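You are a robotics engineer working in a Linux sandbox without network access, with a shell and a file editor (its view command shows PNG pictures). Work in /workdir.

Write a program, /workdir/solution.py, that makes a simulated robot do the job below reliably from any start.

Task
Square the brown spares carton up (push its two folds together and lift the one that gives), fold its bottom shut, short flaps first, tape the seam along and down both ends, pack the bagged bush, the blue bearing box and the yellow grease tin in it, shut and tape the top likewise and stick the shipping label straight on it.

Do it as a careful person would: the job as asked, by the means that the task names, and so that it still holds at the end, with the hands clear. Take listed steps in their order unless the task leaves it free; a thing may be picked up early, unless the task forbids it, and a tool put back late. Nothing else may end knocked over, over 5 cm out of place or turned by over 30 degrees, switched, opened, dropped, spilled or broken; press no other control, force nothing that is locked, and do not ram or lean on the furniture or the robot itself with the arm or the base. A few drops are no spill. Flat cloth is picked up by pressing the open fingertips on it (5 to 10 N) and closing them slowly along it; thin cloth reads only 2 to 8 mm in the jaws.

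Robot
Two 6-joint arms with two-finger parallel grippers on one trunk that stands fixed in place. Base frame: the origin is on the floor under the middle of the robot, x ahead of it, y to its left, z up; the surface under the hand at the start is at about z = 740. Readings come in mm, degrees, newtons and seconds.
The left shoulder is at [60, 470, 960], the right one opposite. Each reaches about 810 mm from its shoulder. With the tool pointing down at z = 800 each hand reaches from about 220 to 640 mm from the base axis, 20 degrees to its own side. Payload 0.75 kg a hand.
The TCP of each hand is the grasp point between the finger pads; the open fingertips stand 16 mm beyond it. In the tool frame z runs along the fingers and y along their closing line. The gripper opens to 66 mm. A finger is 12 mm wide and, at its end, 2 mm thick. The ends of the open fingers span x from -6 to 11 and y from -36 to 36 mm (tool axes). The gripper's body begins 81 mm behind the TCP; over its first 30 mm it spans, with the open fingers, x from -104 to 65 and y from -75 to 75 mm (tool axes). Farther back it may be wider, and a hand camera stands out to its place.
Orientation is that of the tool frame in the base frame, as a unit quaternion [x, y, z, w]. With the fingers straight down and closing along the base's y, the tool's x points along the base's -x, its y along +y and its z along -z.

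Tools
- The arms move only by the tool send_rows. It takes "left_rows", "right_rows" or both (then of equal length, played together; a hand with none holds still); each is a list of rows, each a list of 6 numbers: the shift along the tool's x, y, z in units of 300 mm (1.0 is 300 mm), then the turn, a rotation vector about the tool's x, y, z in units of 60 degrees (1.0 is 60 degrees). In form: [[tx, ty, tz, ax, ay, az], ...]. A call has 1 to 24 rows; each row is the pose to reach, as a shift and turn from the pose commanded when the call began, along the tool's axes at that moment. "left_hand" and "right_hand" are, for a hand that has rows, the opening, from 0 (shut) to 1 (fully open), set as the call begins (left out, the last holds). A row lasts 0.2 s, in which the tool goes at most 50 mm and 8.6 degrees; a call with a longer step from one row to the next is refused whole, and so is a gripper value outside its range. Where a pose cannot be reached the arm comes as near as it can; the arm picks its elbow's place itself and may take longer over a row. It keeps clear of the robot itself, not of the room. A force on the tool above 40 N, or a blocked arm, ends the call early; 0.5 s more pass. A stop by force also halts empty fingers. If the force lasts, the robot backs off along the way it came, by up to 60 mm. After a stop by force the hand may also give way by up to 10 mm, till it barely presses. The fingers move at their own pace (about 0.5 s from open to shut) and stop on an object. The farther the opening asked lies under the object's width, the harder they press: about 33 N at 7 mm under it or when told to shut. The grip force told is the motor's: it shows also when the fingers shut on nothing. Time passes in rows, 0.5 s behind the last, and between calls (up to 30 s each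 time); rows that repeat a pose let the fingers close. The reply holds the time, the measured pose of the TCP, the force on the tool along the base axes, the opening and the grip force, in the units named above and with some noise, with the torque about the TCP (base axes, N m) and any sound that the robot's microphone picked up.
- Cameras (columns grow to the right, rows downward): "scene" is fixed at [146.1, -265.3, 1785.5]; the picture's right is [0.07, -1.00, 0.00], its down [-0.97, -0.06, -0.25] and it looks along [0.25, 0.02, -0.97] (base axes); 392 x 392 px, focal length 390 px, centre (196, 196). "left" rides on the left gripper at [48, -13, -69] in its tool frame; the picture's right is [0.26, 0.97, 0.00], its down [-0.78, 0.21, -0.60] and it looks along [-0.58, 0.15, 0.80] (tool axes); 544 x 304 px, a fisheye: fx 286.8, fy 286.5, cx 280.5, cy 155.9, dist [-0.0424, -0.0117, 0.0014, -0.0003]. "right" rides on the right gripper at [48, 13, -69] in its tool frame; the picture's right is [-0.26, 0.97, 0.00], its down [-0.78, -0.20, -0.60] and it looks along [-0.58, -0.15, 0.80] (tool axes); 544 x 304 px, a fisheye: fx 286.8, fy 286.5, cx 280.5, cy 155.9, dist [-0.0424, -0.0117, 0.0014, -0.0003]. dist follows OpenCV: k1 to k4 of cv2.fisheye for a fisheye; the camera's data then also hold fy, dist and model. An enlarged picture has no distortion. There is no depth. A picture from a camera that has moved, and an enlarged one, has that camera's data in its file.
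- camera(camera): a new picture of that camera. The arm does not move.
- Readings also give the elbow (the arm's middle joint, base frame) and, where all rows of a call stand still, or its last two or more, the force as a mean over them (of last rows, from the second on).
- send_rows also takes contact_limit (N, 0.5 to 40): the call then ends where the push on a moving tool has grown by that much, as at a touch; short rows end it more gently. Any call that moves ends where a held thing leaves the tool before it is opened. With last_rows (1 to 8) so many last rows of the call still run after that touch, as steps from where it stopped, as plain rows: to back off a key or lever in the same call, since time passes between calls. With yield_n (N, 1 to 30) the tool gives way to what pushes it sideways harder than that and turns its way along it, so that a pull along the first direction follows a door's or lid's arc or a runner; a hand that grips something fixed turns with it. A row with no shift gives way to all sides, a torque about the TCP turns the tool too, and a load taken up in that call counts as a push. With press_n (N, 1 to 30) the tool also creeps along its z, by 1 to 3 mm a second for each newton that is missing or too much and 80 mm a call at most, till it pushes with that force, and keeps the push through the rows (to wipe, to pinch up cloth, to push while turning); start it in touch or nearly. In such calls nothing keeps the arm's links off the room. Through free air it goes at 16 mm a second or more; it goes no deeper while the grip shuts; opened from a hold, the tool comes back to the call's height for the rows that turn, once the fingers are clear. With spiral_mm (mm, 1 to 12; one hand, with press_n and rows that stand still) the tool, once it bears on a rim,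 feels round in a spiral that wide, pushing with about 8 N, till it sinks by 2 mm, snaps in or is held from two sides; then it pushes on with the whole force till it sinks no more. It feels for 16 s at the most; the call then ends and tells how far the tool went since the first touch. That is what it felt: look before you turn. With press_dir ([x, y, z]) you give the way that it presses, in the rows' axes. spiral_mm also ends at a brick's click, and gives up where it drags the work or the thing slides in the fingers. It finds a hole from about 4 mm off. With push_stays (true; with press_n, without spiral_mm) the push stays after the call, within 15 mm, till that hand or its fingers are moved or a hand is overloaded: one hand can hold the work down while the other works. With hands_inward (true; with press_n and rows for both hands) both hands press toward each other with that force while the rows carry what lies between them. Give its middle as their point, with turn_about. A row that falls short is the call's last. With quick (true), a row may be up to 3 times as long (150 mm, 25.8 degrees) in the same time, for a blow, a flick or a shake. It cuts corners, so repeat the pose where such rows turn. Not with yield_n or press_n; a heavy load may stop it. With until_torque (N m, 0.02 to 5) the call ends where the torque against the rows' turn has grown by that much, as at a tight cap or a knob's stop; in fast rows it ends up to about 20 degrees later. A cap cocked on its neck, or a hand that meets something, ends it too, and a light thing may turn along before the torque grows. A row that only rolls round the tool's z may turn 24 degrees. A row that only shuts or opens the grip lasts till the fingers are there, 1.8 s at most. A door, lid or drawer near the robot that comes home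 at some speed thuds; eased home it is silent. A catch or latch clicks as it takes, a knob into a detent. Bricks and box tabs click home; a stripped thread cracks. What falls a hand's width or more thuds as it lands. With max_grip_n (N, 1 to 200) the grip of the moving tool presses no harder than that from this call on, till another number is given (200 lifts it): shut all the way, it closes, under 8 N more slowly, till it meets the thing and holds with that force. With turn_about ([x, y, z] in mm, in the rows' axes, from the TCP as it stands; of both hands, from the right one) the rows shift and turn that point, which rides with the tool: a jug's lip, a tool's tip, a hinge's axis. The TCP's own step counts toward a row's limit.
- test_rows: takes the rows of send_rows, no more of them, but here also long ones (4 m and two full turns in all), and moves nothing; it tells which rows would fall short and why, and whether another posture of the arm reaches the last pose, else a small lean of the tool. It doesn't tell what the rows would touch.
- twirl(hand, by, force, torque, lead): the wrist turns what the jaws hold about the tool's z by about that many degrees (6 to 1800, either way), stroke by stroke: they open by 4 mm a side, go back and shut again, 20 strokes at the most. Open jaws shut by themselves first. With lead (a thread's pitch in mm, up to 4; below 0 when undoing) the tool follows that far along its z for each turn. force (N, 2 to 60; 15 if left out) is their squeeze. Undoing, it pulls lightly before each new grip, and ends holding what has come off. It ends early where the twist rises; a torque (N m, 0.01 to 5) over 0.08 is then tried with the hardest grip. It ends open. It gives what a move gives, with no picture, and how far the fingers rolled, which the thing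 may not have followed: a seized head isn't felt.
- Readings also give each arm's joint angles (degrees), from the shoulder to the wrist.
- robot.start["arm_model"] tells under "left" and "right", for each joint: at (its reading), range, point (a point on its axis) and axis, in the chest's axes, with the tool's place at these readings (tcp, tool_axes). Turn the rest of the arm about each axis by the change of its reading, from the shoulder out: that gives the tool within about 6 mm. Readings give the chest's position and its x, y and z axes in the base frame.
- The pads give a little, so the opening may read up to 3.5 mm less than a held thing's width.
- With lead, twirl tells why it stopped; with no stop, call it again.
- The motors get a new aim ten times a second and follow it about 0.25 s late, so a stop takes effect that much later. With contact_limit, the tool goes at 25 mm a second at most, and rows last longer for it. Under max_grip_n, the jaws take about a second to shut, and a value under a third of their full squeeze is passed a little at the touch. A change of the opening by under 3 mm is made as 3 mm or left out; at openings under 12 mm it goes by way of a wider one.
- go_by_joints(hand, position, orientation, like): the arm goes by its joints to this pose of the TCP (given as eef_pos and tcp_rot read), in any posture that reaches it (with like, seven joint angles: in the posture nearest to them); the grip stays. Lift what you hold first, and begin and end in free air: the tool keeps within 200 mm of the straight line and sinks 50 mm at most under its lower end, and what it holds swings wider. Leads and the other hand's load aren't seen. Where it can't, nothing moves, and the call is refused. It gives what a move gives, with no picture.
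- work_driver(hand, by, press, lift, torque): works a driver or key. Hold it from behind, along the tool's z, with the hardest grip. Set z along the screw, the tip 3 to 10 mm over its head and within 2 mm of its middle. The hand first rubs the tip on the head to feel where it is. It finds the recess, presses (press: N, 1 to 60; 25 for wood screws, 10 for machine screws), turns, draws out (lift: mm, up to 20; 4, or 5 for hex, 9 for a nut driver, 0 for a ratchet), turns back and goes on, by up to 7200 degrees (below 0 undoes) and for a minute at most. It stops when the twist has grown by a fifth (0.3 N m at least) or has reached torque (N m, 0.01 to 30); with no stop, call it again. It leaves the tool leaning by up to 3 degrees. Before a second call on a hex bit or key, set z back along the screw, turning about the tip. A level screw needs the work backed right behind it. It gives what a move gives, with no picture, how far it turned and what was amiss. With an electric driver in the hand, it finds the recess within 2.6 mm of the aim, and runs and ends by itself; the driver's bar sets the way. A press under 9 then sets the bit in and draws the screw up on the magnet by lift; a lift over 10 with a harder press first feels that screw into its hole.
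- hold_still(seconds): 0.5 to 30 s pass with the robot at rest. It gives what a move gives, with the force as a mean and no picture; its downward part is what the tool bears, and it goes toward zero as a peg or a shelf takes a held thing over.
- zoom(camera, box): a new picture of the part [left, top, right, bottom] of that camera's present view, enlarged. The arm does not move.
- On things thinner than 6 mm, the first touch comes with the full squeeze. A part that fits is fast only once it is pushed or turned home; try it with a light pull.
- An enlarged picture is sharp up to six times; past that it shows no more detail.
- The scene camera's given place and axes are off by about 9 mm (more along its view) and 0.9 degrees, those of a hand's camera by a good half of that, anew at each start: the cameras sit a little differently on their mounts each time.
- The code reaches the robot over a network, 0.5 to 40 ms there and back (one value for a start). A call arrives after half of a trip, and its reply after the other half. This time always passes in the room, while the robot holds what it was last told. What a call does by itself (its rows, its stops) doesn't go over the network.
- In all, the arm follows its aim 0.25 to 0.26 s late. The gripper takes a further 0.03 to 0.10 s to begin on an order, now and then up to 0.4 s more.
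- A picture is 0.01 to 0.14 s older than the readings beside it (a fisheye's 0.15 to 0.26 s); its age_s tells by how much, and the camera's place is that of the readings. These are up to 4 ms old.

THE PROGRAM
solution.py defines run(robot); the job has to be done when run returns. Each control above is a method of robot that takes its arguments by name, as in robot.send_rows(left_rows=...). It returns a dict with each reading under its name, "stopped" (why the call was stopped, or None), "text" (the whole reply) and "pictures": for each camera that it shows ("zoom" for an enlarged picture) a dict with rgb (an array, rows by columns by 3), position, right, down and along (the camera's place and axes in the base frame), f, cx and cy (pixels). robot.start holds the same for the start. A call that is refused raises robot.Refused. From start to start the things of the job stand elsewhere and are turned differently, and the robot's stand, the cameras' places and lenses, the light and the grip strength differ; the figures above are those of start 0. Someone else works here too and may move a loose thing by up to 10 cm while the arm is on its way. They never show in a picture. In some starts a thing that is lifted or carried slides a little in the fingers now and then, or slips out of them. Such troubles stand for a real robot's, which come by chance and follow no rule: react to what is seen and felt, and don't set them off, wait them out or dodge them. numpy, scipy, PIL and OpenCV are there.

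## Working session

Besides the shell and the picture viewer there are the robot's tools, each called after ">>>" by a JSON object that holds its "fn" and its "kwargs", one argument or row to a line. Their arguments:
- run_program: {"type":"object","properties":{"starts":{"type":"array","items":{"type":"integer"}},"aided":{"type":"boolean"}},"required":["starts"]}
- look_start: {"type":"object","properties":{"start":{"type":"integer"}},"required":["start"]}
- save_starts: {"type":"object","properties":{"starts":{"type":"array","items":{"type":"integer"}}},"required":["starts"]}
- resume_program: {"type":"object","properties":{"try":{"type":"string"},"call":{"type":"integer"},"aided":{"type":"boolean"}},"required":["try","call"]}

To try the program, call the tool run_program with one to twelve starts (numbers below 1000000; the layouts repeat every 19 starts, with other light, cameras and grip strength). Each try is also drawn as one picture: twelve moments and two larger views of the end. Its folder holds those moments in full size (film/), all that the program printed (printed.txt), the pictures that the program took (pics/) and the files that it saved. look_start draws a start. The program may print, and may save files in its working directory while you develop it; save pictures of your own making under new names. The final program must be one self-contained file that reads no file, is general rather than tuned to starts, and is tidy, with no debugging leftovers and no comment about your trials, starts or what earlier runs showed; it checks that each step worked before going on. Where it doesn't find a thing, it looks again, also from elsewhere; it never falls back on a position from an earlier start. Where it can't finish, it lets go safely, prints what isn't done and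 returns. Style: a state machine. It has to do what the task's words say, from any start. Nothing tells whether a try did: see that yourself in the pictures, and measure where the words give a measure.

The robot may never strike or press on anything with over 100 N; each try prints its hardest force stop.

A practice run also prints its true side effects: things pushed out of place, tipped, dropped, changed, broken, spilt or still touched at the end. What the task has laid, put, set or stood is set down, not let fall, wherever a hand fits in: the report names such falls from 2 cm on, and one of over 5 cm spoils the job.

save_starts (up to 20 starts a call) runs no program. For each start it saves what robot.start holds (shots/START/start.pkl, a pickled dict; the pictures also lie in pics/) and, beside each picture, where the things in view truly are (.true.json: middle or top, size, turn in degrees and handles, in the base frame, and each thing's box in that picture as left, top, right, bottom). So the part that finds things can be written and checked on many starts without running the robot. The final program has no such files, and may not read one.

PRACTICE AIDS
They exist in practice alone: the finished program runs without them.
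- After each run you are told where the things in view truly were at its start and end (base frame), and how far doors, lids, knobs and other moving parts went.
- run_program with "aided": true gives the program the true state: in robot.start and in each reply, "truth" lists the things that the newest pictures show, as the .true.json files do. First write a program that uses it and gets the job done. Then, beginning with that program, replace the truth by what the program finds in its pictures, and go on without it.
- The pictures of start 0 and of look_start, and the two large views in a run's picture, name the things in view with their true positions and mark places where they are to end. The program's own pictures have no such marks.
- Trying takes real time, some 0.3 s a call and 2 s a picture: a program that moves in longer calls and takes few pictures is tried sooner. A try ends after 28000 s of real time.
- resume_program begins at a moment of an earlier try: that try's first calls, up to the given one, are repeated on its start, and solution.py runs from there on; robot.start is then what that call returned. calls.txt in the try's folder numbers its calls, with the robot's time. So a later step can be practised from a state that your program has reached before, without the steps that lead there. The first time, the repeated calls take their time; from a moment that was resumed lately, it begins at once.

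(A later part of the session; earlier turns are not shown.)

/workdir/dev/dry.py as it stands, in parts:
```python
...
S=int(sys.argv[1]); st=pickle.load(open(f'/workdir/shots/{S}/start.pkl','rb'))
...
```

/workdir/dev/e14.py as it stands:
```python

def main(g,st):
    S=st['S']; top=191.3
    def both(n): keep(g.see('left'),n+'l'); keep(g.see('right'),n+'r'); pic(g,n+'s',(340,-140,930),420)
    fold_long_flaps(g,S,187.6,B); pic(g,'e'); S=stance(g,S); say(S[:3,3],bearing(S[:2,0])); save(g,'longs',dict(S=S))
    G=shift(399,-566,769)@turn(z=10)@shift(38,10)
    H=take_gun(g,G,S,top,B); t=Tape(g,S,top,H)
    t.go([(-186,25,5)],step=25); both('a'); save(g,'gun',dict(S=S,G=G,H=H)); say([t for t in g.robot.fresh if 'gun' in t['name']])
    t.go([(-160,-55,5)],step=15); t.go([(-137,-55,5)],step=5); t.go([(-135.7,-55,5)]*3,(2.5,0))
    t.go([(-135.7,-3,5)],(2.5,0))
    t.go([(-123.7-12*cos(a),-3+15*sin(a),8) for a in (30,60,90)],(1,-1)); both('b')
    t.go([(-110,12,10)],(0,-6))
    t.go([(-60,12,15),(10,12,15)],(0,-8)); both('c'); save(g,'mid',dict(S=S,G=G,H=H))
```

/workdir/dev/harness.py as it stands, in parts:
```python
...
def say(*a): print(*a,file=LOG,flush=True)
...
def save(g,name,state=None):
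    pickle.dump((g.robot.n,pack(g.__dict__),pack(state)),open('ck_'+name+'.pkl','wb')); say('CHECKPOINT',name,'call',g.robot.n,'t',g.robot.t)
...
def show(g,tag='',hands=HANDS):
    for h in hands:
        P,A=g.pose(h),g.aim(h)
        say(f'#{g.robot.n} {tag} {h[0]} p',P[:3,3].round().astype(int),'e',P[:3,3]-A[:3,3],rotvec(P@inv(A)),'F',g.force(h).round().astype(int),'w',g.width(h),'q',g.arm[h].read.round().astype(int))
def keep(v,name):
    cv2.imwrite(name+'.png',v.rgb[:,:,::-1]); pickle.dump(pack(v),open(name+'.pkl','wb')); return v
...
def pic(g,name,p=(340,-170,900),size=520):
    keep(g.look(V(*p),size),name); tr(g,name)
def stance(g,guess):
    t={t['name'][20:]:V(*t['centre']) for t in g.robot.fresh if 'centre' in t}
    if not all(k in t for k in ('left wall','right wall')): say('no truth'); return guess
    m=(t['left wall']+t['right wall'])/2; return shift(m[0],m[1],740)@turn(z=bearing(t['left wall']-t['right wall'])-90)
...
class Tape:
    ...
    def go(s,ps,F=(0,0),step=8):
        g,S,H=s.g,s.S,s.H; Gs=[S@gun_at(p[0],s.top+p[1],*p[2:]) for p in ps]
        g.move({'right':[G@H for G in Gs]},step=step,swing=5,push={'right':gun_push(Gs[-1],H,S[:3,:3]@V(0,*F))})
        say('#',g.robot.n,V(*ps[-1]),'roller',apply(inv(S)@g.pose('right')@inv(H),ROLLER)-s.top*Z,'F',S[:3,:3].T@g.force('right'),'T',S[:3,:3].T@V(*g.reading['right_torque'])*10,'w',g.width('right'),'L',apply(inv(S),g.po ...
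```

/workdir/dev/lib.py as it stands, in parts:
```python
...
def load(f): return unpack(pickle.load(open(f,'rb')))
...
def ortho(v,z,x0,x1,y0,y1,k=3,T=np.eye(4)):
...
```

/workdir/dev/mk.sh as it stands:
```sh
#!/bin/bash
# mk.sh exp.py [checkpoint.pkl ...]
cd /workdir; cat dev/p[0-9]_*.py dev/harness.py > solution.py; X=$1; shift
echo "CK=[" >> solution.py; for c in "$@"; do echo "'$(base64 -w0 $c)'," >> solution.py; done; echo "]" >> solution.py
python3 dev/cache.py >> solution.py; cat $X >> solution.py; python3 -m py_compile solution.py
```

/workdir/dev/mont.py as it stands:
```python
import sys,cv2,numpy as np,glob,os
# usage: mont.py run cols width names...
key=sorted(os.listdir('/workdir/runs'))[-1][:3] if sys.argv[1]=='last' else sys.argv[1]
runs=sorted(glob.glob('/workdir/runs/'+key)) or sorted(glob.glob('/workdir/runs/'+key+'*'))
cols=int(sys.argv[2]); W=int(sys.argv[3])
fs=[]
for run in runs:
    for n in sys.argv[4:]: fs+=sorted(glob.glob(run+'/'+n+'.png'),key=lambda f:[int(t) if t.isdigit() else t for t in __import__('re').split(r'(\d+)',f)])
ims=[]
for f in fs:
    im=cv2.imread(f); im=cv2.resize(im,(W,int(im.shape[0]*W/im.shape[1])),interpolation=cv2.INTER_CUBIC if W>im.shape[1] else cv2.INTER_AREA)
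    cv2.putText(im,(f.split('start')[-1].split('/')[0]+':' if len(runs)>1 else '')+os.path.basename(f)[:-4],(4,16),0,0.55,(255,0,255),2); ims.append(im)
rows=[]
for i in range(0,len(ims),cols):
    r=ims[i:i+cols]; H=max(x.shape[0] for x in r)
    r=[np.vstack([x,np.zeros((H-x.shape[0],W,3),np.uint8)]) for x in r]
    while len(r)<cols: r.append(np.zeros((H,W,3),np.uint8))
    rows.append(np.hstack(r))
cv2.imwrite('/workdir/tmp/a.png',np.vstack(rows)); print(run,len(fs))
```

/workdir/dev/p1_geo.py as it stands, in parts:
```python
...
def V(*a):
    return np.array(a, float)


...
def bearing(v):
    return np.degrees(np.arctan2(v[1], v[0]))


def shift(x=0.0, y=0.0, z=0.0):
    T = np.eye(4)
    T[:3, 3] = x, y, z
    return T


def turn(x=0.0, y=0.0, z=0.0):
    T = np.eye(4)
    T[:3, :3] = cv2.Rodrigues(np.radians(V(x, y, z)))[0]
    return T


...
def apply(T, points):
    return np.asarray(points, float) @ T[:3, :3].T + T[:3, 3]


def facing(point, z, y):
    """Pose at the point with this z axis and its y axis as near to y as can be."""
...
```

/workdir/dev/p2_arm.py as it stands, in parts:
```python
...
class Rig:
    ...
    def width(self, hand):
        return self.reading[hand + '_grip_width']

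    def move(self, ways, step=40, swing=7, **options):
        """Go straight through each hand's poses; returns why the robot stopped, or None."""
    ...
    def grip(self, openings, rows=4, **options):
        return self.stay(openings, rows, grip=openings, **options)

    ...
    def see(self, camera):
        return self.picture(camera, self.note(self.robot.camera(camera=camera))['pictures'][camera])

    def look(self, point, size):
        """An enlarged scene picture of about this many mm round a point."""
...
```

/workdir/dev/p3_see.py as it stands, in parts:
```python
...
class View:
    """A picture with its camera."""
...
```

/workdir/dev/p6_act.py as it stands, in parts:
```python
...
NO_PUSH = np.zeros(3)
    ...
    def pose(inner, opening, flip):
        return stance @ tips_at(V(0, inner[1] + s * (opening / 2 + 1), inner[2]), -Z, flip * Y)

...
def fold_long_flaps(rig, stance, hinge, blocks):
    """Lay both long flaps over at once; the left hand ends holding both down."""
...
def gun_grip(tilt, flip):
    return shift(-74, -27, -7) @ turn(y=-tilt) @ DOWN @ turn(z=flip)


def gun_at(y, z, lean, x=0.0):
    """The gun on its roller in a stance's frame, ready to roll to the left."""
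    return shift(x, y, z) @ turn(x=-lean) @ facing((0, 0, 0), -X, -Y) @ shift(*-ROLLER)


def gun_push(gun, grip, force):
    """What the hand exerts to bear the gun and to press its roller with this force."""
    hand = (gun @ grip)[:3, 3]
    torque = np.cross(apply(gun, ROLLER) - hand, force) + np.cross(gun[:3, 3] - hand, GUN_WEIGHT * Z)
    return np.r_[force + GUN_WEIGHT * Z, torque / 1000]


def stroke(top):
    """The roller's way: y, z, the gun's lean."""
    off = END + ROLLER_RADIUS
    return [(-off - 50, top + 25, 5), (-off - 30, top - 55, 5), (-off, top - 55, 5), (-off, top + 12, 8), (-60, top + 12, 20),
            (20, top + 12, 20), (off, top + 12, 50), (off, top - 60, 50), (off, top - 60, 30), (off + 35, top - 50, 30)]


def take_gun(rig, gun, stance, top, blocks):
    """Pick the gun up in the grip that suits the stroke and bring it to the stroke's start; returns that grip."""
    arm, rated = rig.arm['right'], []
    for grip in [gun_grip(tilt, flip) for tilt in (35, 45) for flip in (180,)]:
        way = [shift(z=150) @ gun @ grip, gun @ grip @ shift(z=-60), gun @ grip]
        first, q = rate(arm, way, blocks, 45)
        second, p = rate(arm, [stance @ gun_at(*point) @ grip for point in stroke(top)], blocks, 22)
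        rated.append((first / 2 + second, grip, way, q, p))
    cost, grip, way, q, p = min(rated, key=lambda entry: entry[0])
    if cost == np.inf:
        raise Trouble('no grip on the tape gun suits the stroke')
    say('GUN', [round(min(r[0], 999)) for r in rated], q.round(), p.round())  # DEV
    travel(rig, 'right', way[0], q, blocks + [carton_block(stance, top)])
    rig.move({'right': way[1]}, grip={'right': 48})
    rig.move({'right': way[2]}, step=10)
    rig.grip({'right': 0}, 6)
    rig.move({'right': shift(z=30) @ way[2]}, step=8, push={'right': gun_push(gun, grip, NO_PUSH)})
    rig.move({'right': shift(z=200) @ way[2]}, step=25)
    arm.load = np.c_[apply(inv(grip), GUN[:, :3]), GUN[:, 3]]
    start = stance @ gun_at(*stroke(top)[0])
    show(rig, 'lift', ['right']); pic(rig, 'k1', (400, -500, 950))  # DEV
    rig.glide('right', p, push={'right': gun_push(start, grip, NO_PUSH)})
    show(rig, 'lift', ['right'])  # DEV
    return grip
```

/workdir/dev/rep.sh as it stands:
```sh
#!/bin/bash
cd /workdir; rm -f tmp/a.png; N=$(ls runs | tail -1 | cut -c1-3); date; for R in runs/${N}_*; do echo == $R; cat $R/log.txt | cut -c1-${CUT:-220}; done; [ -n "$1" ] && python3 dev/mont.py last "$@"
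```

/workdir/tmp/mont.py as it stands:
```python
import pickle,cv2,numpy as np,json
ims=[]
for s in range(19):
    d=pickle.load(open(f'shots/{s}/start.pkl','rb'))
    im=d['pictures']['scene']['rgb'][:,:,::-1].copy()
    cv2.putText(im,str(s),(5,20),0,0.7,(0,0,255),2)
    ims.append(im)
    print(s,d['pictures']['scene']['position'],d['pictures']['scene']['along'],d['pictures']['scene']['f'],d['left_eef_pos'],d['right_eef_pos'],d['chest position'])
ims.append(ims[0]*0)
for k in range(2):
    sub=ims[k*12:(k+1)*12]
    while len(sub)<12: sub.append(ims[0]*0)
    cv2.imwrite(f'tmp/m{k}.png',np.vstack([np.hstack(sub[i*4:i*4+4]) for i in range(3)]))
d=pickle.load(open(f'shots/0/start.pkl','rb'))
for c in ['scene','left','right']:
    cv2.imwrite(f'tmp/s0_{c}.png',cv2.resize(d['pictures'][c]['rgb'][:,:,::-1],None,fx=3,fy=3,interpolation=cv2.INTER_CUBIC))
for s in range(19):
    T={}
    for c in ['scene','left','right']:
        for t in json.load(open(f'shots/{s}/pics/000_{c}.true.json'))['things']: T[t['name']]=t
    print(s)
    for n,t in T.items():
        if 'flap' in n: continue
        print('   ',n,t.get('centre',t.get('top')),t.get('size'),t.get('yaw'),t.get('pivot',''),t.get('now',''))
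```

```bash
cd /workdir && CUT=200 dev/rep.sh 3 520 '[abc][lrs]' | grep -v '^    '
```

```text
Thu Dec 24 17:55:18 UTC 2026
== runs/040_start13
resumed 0.5
CHOSE (array([48.,  1.]), 29, array([56., 35., 49.,  3., 46., -5.])) (array([55.,  1.]), 23, array([  22.,  -10.,  116.,   53.,   87., -107.])) room 12
#81 longs l p [ 360 -149  946] e [-1.   0.6 -1.3] [ 0.5  0.1 -0.2] F [0 0 8] w 0.0 q [ 66  43  58 -10  29  12]
#81 longs r p [ 317 -155  945] e [ 1.4  0.5 -1. ] [-0.  -0.3 -0.2] F [-2 -1 12] w 0.0 q [  27   16  110   58   72 -121]
#85 hold l p [307 -93 945] e [ 2.4  3.4 -1.9] [ 0.5 -0.   0.2] F [ 0 -1 12] w 66.1 q [ 69  28  85 -22  19  26]
#85 hold r p [ 297 -221 1027] e [-1.4  2.9  0.8] [-0.5 -0.3  0. ] F [2 1 0] w 0.0 q [  19    1  112   52   85 -115]
   TRUTH e carton@[ 279 -219  876] y-59.0 t90 bbf=90 btf=0 bw=92 fbf=90 ftf=1 lbf=90 ltf=-0 lw=88 rbf=90 rw=88
[ 355. -177.  740.] 31.20619138782348
CHECKPOINT longs call 86 t 120.8
GUN [97, 999] [-36. -10. 139.  46.  33.  99.] [ 10. -18. 110.  24.  35. -36.]
#92 lift r p [ 367 -589  963] e [ 0.2 -0.5  1.4] [ 0.2 -0.4  0.2] F [ 1  0 -6] w 21.8 q [-36 -16 134  37  42 110]
   TRUTH k1 carton@[ 279 -219  876] y-59.0 t90 bbf=90 btf=0 bw=92 fbf=90 ftf=1 lbf=90 ltf=-0 lw=88 rbf=90 red tape gun@[ 402 -569  968] y10.0 t8
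  STOP #95 stopped in row 6 (right hand): the held thing left the tool; the commanded pose is now the measured one
#95 lift r p [ 467 -347 1149] e [0. 0. 0.] [ 0. -0.  0.] F [0 1 0] w 0.0 q [ 10 -18 109  24  35 -37]
# 96 [-186.   25.    5.] roller [   4.9 -189.6   36.5] F [-1.6  0.4 -0.2] T [-0.1 -0.1  0.1] w 0.0 L [  1.  96. 209.] [0. 0. 5.]
   TRUTH as carton@[ 278 -216  876] y-58.0 t90 bbf=86 btf=0 bw=92 fbf=86 ftf=1 lbf=90 ltf=0 lw=88 rbf=90 rw=88
CHECKPOINT gun call 99 t 141.3
[]
# 100 [-160.  -55.    5.] roller [  10.8 -168.   -40.4] F [-0.2  0.2  2.2] T [0.  0.8 0.4] w 0.0 L [  1.  96. 209.] [-0.  1.  6.]
# 101 [-137.  -55.    5.] roller [  10.1 -143.3  -36.7] F [ 2.  -1.6  0.7] T [-0.1  0.2  0. ] w 0.0 L [  1.  96. 211.] [0. 1. 5.]
# 102 [-135.7  -55.     5. ] roller [  11.  -132.1  -36.1] F [ 2.4 -0.1  1. ] T [-0.4 -0.3 -0.5] w 0.0 L [  1.  96. 211.] [-1. -1.  6.]
# 103 [-135.7   -3.     5. ] roller [   8.2 -129.6   14.6] F [ 0.2  0.3 -1.5] T [-0.  -0.4  0. ] w 0.0 L [  2.  96. 211.] [-0. -0.  5.]
# 104 [-123.7   12.     8. ] roller [   7.3 -123.9   29.5] F [ 0.4 -0.1 -1.8] T [-0.1 -1.3  0.2] w 0.0 L [  2.  95. 211.] [ 1. -0.  5.]
   TRUTH bs carton@[ 278 -216  876] y-58.0 t90 bbf=83 btf=0 bw=92 fbf=84 ftf=1 lbf=90 ltf=0 lw=88 rbf=90 rw=88
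# 108 [-110.   12.   10.] roller [   5.6 -115.    28. ] F [ 1.9 -1.4  0.7] T [-0.1 -1.1  0.2] w 0.0 L [  2.  95. 212.] [-1. -0.  5.]
# 109 [10. 12. 15.] roller [-0.2  7.8 11. ] F [-0.7 -2.4 -0.5] T [ 0.8 -0.2  0.6] w 0.0 L [  2.  95. 213.] [-1. -0.  5.]
   TRUTH cs carton@[ 278 -216  876] y-58.0 t90 bbf=82 btf=0 bw=92 fbf=83 ftf=1 lbf=90 ltf=0 lw=88 rbf=90 rw=88
CHECKPOINT mid call 112 t 154.6
/workdir/runs/040_start13 9
```

View /workdir/tmp/a.png

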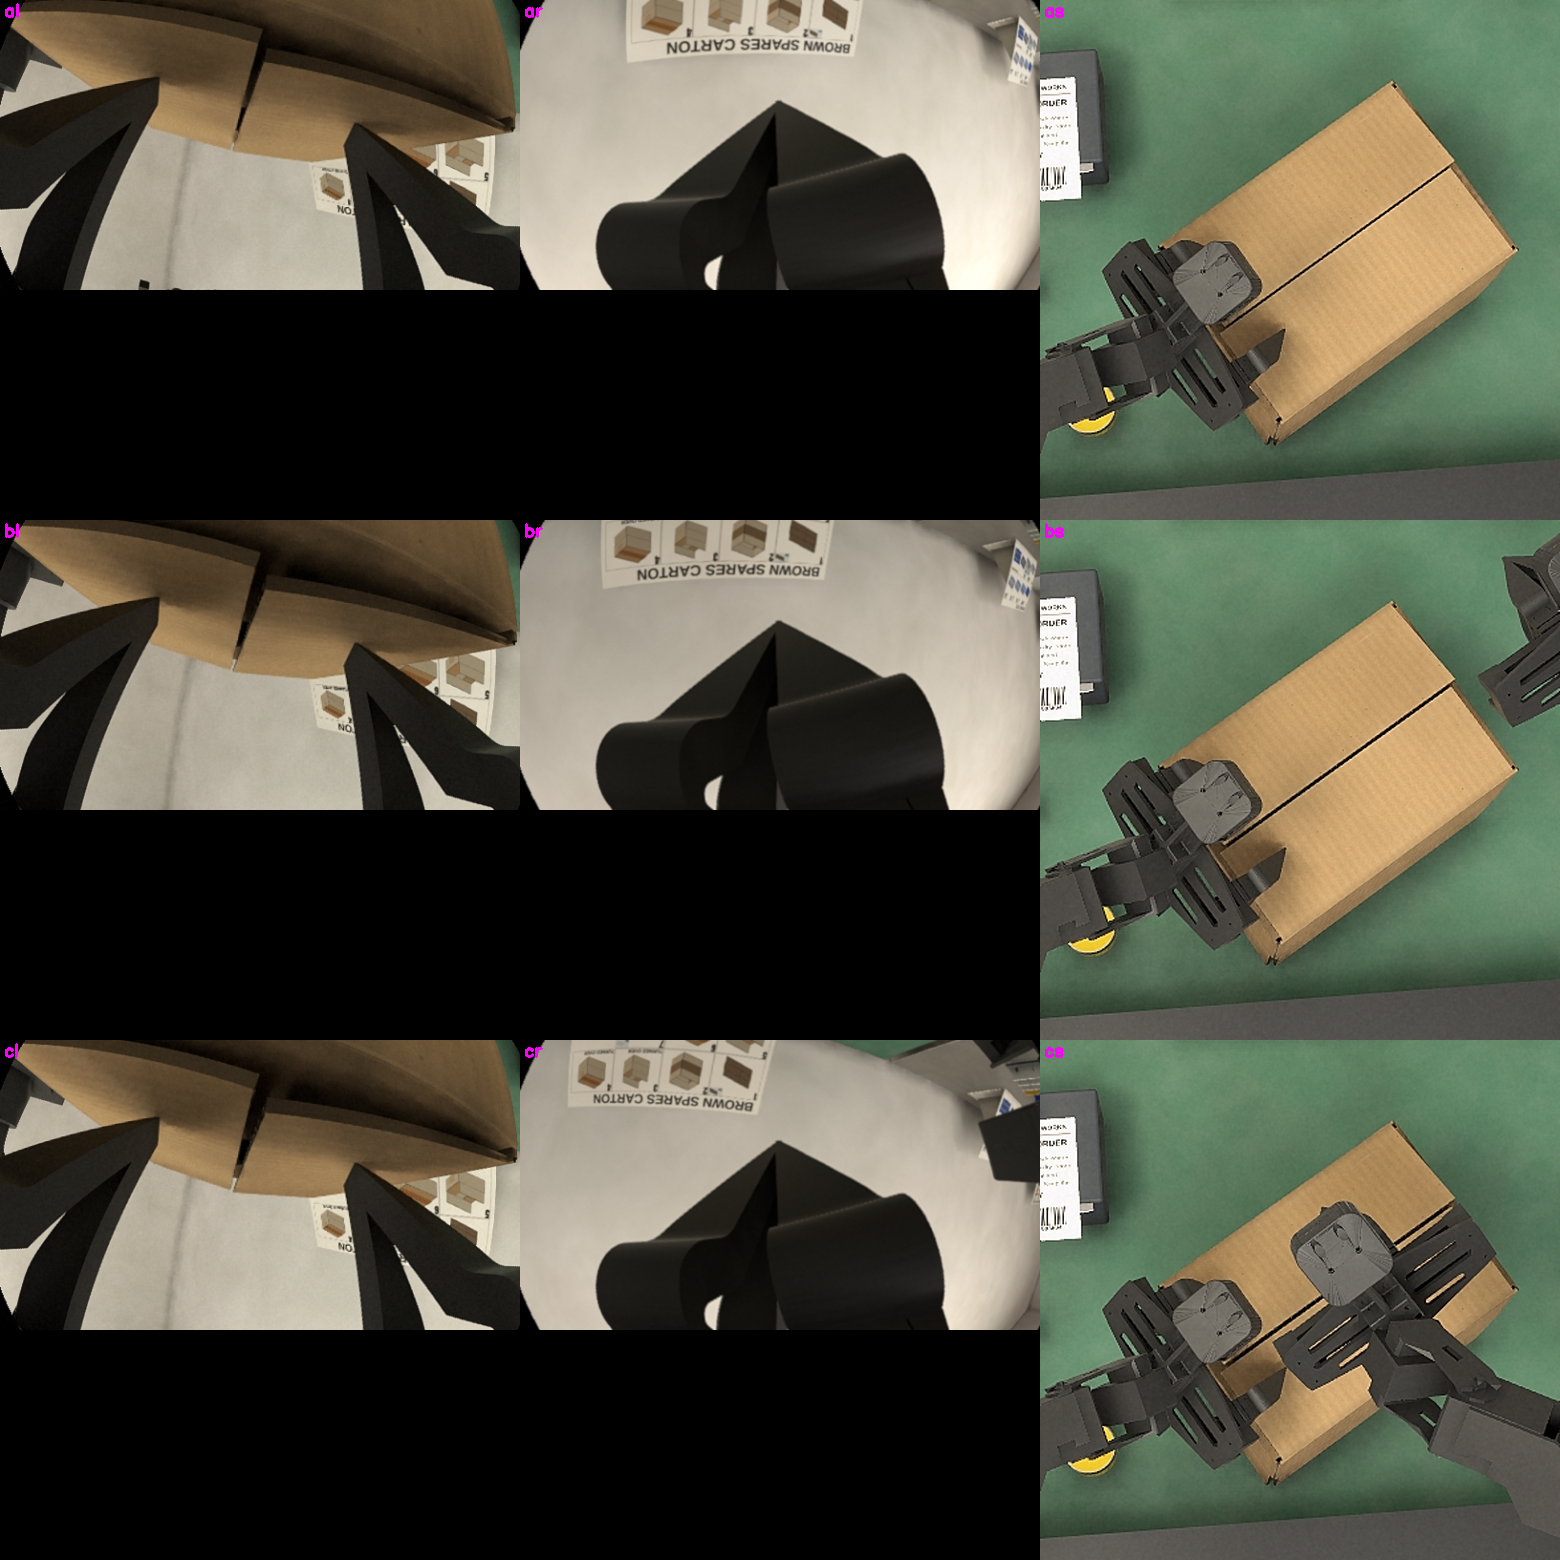

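```bash
cd /workdir && python3 - <<'E'
p=open('dev/p6_act.py').read()
p=p.replace("shift(-74, -27, -7)","shift(-72, -27, -11)")
a=p.index("    rig.move({'right': way[2]}, step=10)\n    rig.grip({'right': 0}, 6)")
p=p[:a]+'''    rig.move({'right': way[2]}, step=10, push={'right': -2 * Z})
    show(rig, 'at', ['right'])  # DEV
    rig.grip({'right': 0}, 6)
    rig.move({'right': shift(z=30) @ way[2]}, step=8, push={'right': gun_push(gun, grip, NO_PUSH)})
    inhand(rig, grip)  # DEV
    start = stance @ gun_at(*stroke(top)[0])
    lifted = shift(z=150) @ way[2]
    upright = facing(V(400, -500, 1100), -Z, lifted[:3, 1])
    swing = (bearing((start @ grip)[:3, 1]) - bearing(upright[:3, 1])) % 360
    rig.move({'right': [lifted, upright]}, step=25, swing=5)
    inhand(rig, grip)  # DEV
    turns = [shift(*upright[:3, 3]) @ turn(z=swing * t) @ shift(*-upright[:3, 3]) @ upright for t in (1 / 3, 2 / 3, 1)]
    rig.move({'right': turns}, swing=6, push={'right': gun_push(turns[-1] @ inv(grip), grip, NO_PUSH)})
    inhand(rig, grip)  # DEV
    rig.move({'right': start @ grip}, step=25, swing=5, push={'right': gun_push(start, grip, NO_PUSH)})
    inhand(rig, grip)  # DEV
    return grip
'''
open('dev/p6_act.py','w').write(p)
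h=open('dev/harness.py').read()
h+='''def inhand(g,H):
    G=g.pose('right')@inv(H)
    for cam in ('scene','right','left'):
        g.look(G[:3,3],400) if cam=='scene' else g.see(cam)
        t=[t for t in g.robot.fresh if 'gun' in t['name']]
        if t:
            t=t[0]; a=apply(inv(G),V(*t['centre']))-V(-38,-10,0); b=apply(inv(G),V(*t['handles'][0]))-V(-131.4,-27,0)
            say('   INHAND',cam,'mid',a,'handle',b,'roller~',a+(a-b)*1.5,'w',g.width('right'),g.reading['right_grasp_force'],'q',g.arm['right'].read.round()); return
    say('   INHAND none',g.width('right'))
'''
open('dev/harness.py','w').write(h)
e=open('dev/e14.py').read()
e=e.replace("    fold_long_flaps(g,S,187.6,B); pic(g,'e'); S=stance(g,S); say(S[:3,3],bearing(S[:2,0])); save(g,'longs',dict(S=S))\n","")
e=e.replace("keep(g.see('right'),n+'r'); ","inhand(g,H); ").replace("; say([t for t in g.robot.fresh if 'gun' in t['name']])","").replace("t.go([(-186,25,5)],step=25); ","")
open('dev/e14.py','w').write(e)
E
dev/mk.sh dev/e14.py runs/040_start13/ck_longs.pkl && python3 dev/dry.py 13
```

```text
resumed 0.0
GUN [98, 999] [-35.  -9. 139.  47.  32.  98.] [ 10. -17. 110.  24.  35. -36.]
CHECKPOINT gun call 112 t 22.700000000000003
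CHECKPOINT mid call 129 t 35.400000000000006
t 35 calls 43
```

>>> {"fn": "resume_program", "kwargs": {
  "try": "040_start13",
  "call": 86,
  "aided": true
}}

```text
start 13: the program ran to its end; ended at 159 s after 29 calls; force stops 0; side effects: spares carton back bottom is still touched; spares carton front bottom is still touched; spares gun is still touched; picture: runs/041_start13/film.png
truly, at the start (base frame, mm): brown spares carton middle [370.0, -145.0, 742.0], turned -90.0 degrees; bagged bush middle [369.0, 117.0, 760.0], turned 138.0 degrees; brown spares carton inside top [325.0, -145.0, 828.0], turned -90.0 degrees; blue bearing box middle [284.0, 238.0, 751.0], turned -159.0 degrees; yellow grease tin middle [261.0, 49.0, 755.0], turned -103.0 degrees; shipping label middle [500.0, 80.0, 815.0], turned -90.0 degrees; label feeder middle [526.0, 80.0, 777.0], turned -90.0 degrees; brown spares carton left bottom flap middle [280.0, -110.0, 749.0], turned to 0.0 degrees (shut 90.0, open 0.0); brown spares carton left wall middle [370.0, -110.0, 749.0], turned to 2.0 degrees (shut 90.0, open 0.0); brown spares carton front bottom flap middle [276.0, -145.0, 742.0], turned to 0.0 degrees (shut 90.0, open 0.0); brown spares carton left top flap middle [460.0, -110.0, 749.0], turned to 0.0 degrees (shut 90.0, open 0.0); brown spares carton back bottom flap middle [276.0, -315.0, 752.0], turned to 0.0 degrees (shut 90.0, open 0.0); brown spares carton back wall middle [370.0, -315.0, 752.0], turned to 178.0 degrees (shut 90.0, open 0.0); brown spares carton front top flap middle [464.0, -145.0, 742.0], turned to 0.0 degrees (shut 90.0, open 0.0); brown spares carton back top flap middle [464.0, -315.0, 752.0], turned to 0.0 degrees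 (shut 90.0, open 0.0)
truly, at the end (base frame, mm): brown spares carton middle [279.0, -219.0, 876.0], turned -59.0 degrees; bagged bush middle [369.0, 117.0, 760.0], turned 138.0 degrees; brown spares carton inside top [353.0, -174.0, 921.0], turned -59.0 degrees; blue bearing box middle [284.0, 238.0, 751.0], turned -159.0 degrees; yellow grease tin middle [261.0, 49.0, 755.0], turned -103.0 degrees; shipping label middle [500.0, 80.0, 815.0], turned -90.0 degrees; brown spares carton left bottom flap middle [312.0, -110.0, 923.0], turned to 90.0 degrees (shut 90.0, open 0.0); red tape gun middle [365.0, -182.0, 1090.0], turned -54.0 degrees; brown spares carton left wall middle [291.0, -73.0, 876.0], turned to 87.7 degrees (shut 90.0, open 0.0); brown spares carton front bottom flap middle [316.0, -197.0, 927.0], turned to 90.3 degrees (shut 90.0, open 0.0); brown spares carton back bottom flap middle [394.0, -157.0, 927.0], turned to 90.3 degrees (shut 90.0, open 0.0); brown spares carton back wall middle [430.0, -135.0, 876.0], turned to 92.3 degrees (shut 90.0, open 0.0); brown spares carton left top flap middle [291.0, -73.0, 786.0], turned to -0.0 degrees (shut 90.0, open 0.0); brown spares carton right bottom flap middle [397.0, -243.0, 923.0], turned to 90.1 degrees (shut 90.0, open 0.0); brown spares carton front top flap middle [280.0, -219.0, 783.0], turned to 1.3 degrees (shut 90.0, open 0.0); brown spares carton right wall middle [418.0, -281.0, 876.0], turned to 87.7 degrees (shut 90.0, open 0.0)
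truly, parts that move: brown spares carton left bottom flap turns from 90 (shut) to 0 (open) degrees: 0 at the start, 0 to 90 on the way, 90 at the end; brown spares carton left wall turns from 90 (shut) to 0 (open) degrees: 2 at the start, 2 to 88.1 on the way, 87.7 at the end; brown spares carton front bottom flap turns from 90 (shut) to 0 (open) degrees: 0 at the start, -1.4 to 90.3 on the way, 90.3 at the end; brown spares carton left top flap turns from 90 (shut) to 0 (open) degrees: 0 at the start, 0 to 0 on the way, -0 at the end; brown spares carton back bottom flap turns from 90 (shut) to 0 (open) degrees: 0 at the start, 0 to 90.3 on the way, 90.3 at the end; brown spares carton back wall turns from 90 (shut) to 0 (open) degrees: 178 at the start, 91.9 to 178 on the way, 92.3 at the end; brown spares carton front top flap turns from 90 (shut) to 0 (open) degrees: 0 at the start, 0 to 2.5 on the way, 1.3 at the end; brown spares carton back top flap turns from 90 (shut) to 0 (open) degrees: 0 at the start, -1.1 to 1.4 on the way, 0 at the end
```

```bash
cd /workdir && CUT=200 dev/rep.sh 3 440 '[abc]l' '[abc]s' | grep -v '^    '
```

```text
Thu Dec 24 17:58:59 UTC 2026
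== runs/041_start13
resumed 0.4
GUN [98, 999] [-35.  -9. 139.  47.  32.  98.] [ 10. -17. 110.  24.  35. -36.]
#89 at r p [ 369 -590  759] e [ 0.6 -1.2  0.8] [-0.2  0.  -0.6] F [-6  1 15] w 47.9 q [-35  23 144 116  26  21]
   INHAND scene mid [ 4.7 -2.4 -2.4] handle [ 4.5 -3.2 -0.4] roller~ [ 5.  -1.2 -5.3] w 21.8 28.0 q [-35.  15. 144. 102.  24.  37.]
   INHAND scene mid [ 4.1 -3.7 -0.6] handle [ 3.8 -3.9  2.8] roller~ [ 4.4 -3.5 -5.6] w 21.8 28.1 q [ -5.  -3.  86.  -1.  96. 166.]
   INHAND scene mid [ 1.2  4.2 -2.3] handle [1.6 3.8 0.3] roller~ [ 0.7  4.8 -6.1] w 21.8 28.2 q [ -5.  -2.  86.  -1.  96. -36.]
   INHAND scene mid [ 3.3  4.7 -4.5] handle [ 3.7  4.5 -0.8] roller~ [  2.8   5.  -10. ] w 21.8 27.8 q [ 10. -17. 109.  24.  35. -36.]
   INHAND scene mid [ 3.3  4.7 -4.5] handle [ 3.7  4.5 -0.8] roller~ [  2.8   5.  -10. ] w 21.8 27.8 q [ 10. -17. 109.  24.  35. -36.]
   TRUTH as carton@[ 279 -219  876] y-59.0 t90 bbf=90 btf=0 bw=92 fbf=90 ftf=1 lbf=90 ltf=-0 lw=88 rbf=90 red tape gun@[ 478 -371 1105] y-38.0 t92
CHECKPOINT gun call 102 t 145.2
# 103 [-160.  -55.    5.] roller [   3.8 -163.9  -53.2] F [ 0.1 -0.1 -2.6] T [1.  0.2 0.5] w 21.8 L [  2.  97. 206.] [-0. -0. 12.]
# 104 [-137.  -55.    5.] roller [   1.9 -139.3  -51.3] F [ 2.9 -0.1 -3.5] T [1.5 0.1 0.2] w 21.8 L [  2.  97. 206.] [-0.  0. 11.]
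# 105 [-135.7  -55.     5. ] roller [   2.6 -132.6  -50.3] F [ 3.3 -1.2 -4.1] T [-1.8 -0.9 -0.5] w 21.8 L [  2.  97. 206.] [ 0.  1. 12.]
# 106 [-135.7   -3.     5. ] roller [   1.2 -129.7    0. ] F [ 0.7 -0.9 -4.7] T [ 0.5 -1.3  0.1] w 21.8 L [  2.  97. 206.] [ 0. -0. 12.]
# 107 [-123.7   12.     8. ] roller [   1.  -120.2   14.5] F [ 0.2 -1.  -5.9] T [ 1.2 -1.1  0.3] w 21.8 L [  2.  97. 206.] [ 1. -0. 12.]
   INHAND scene mid [ 2.7  5.  -4.1] handle [ 3.1  4.4 -2.1] roller~ [ 2.1  5.8 -7. ] w 21.8 28.4 q [ 27. -20. 115.  -3.  29.  -5.]
   TRUTH bs carton@[ 279 -219  876] y-59.0 t90 bbf=90 btf=0 bw=92 fbf=90 ftf=1 lbf=90 ltf=-0 lw=88 rbf=90 red tape gun@[ 440 -309 1091] y-45.0 t92
# 111 [-110.   12.   10.] roller [  -0.6 -111.3   14. ] F [ 2.8 -0.  -2.9] T [ 1.6 -0.5  0.1] w 21.8 L [  2.  97. 206.] [ 0.  0. 12.]
# 112 [10. 12. 15.] roller [-0.5  3.2  9.8] F [-0.9 -2.7  1.4] T [-0.6  0.6  0.7] w 21.8 L [  2.  98. 205.] [-1. -0. 12.]
   INHAND scene mid [ 2.9  4.6 -5.1] handle [ 2.5  4.4 -2.5] roller~ [ 3.4  4.9 -8.9] w 21.8 28.3 q [ 62. -12. 108. -50.  46.  45.]
   TRUTH cs carton@[ 279 -219  876] y-59.0 t90 bbf=90 btf=0 bw=92 fbf=90 ftf=1 lbf=90 ltf=-0 lw=88 rbf=90 red tape gun@[ 365 -182 1090] y-54.0 t91
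CHECKPOINT mid call 115 t 158.6
/workdir/runs/041_start13 6
```

View /workdir/tmp/a.png

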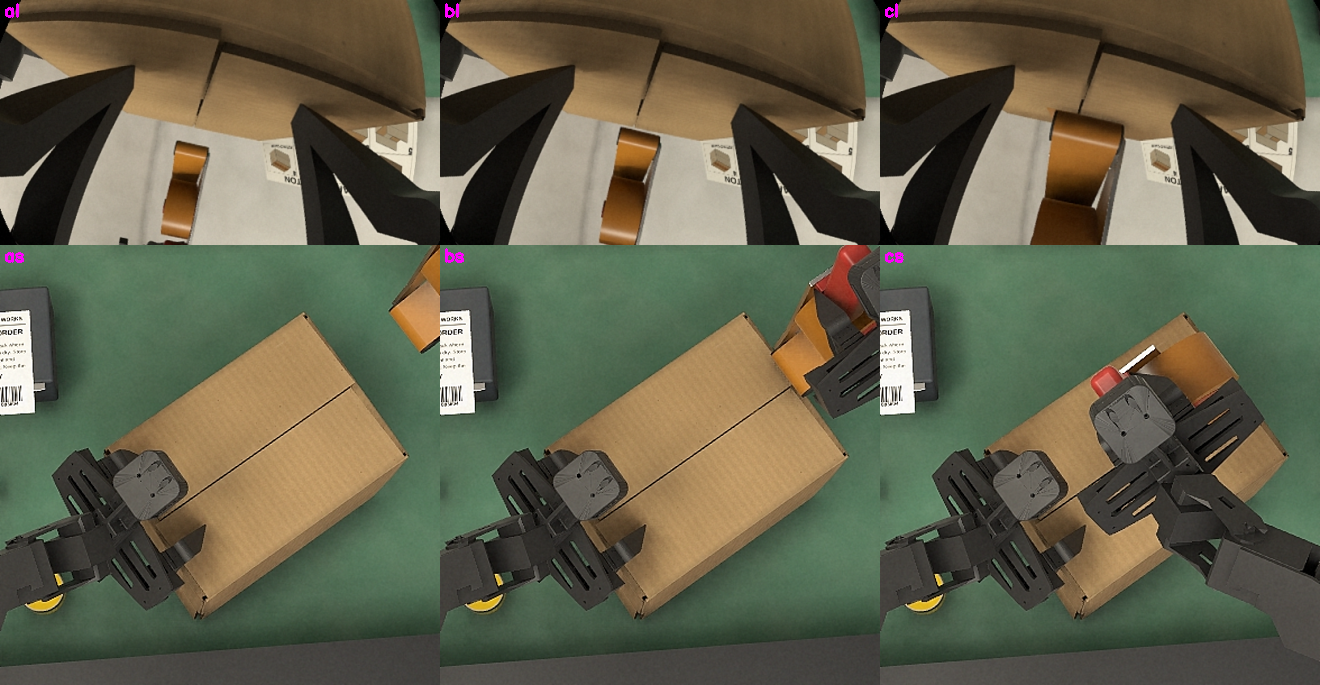

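```bash
cd /workdir && cat > dev/t9.py <<'E'
exec(open('/workdir/dev/lib.py').read())
v=load('runs/040_start13/k1.pkl'); G=shift(402,-569,968)@turn(z=10)@shift(38,10)
st=pickle.load(open('shots/7/start.pkl','rb')); w=View(st['pictures']['right']); G7=shift(449,-566,769)@turn(z=10)@shift(38,10)
a=ortho(w,0,-200,140,-100,80,2.2,G7)
st=pickle.load(open('shots/4/start.pkl','rb')); w=View(st['pictures']['right']); G7=shift(452,-519,769)@turn(z=20)@shift(38,10)
b=ortho(w,0,-200,140,-100,80,2.2,G7)
cv2.imwrite('tmp/a.png',np.hstack([a,b]))
E
python3 dev/t9.py; ls runs/0{23,24,28,29,30,31}*/*.png | tr '\n' ' ' | sed 's/runs\///g; s/_start13//g'
```

```text
023/f0.png 023/f1.png 023/f2.png 023/f3.png 023/f4.png 023/film.png 023/g0.png 023/g1.png 023/g2.png 023/g3.png 023/g4.png 023/g5.png 023/g6.png 024/f0.png 024/f1.png 024/f2.png 024/f3.png 024/f4.png 024/f5.png 024/film.png 028/film.png 029/al.png 029/as.png 029/bl.png 029/bs.png 029/cl.png 029/cs.png 029/dl.png 029/ds.png 029/el.png 029/es.png 029/film.png 030/film.png 030/v0.png 030/v1.png 030/v2.png 031/film.png 
```

View /workdir/tmp/a.png

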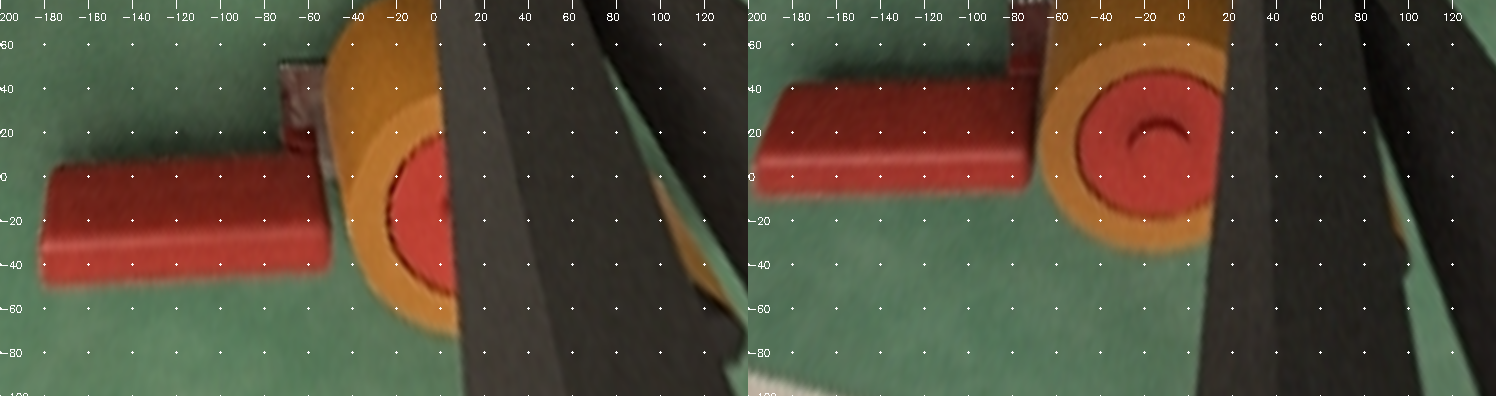

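```bash
cd /workdir && python3 dev/mont.py 030 3 520 'v?'
```

```text
/workdir/runs/030_start13 3
```

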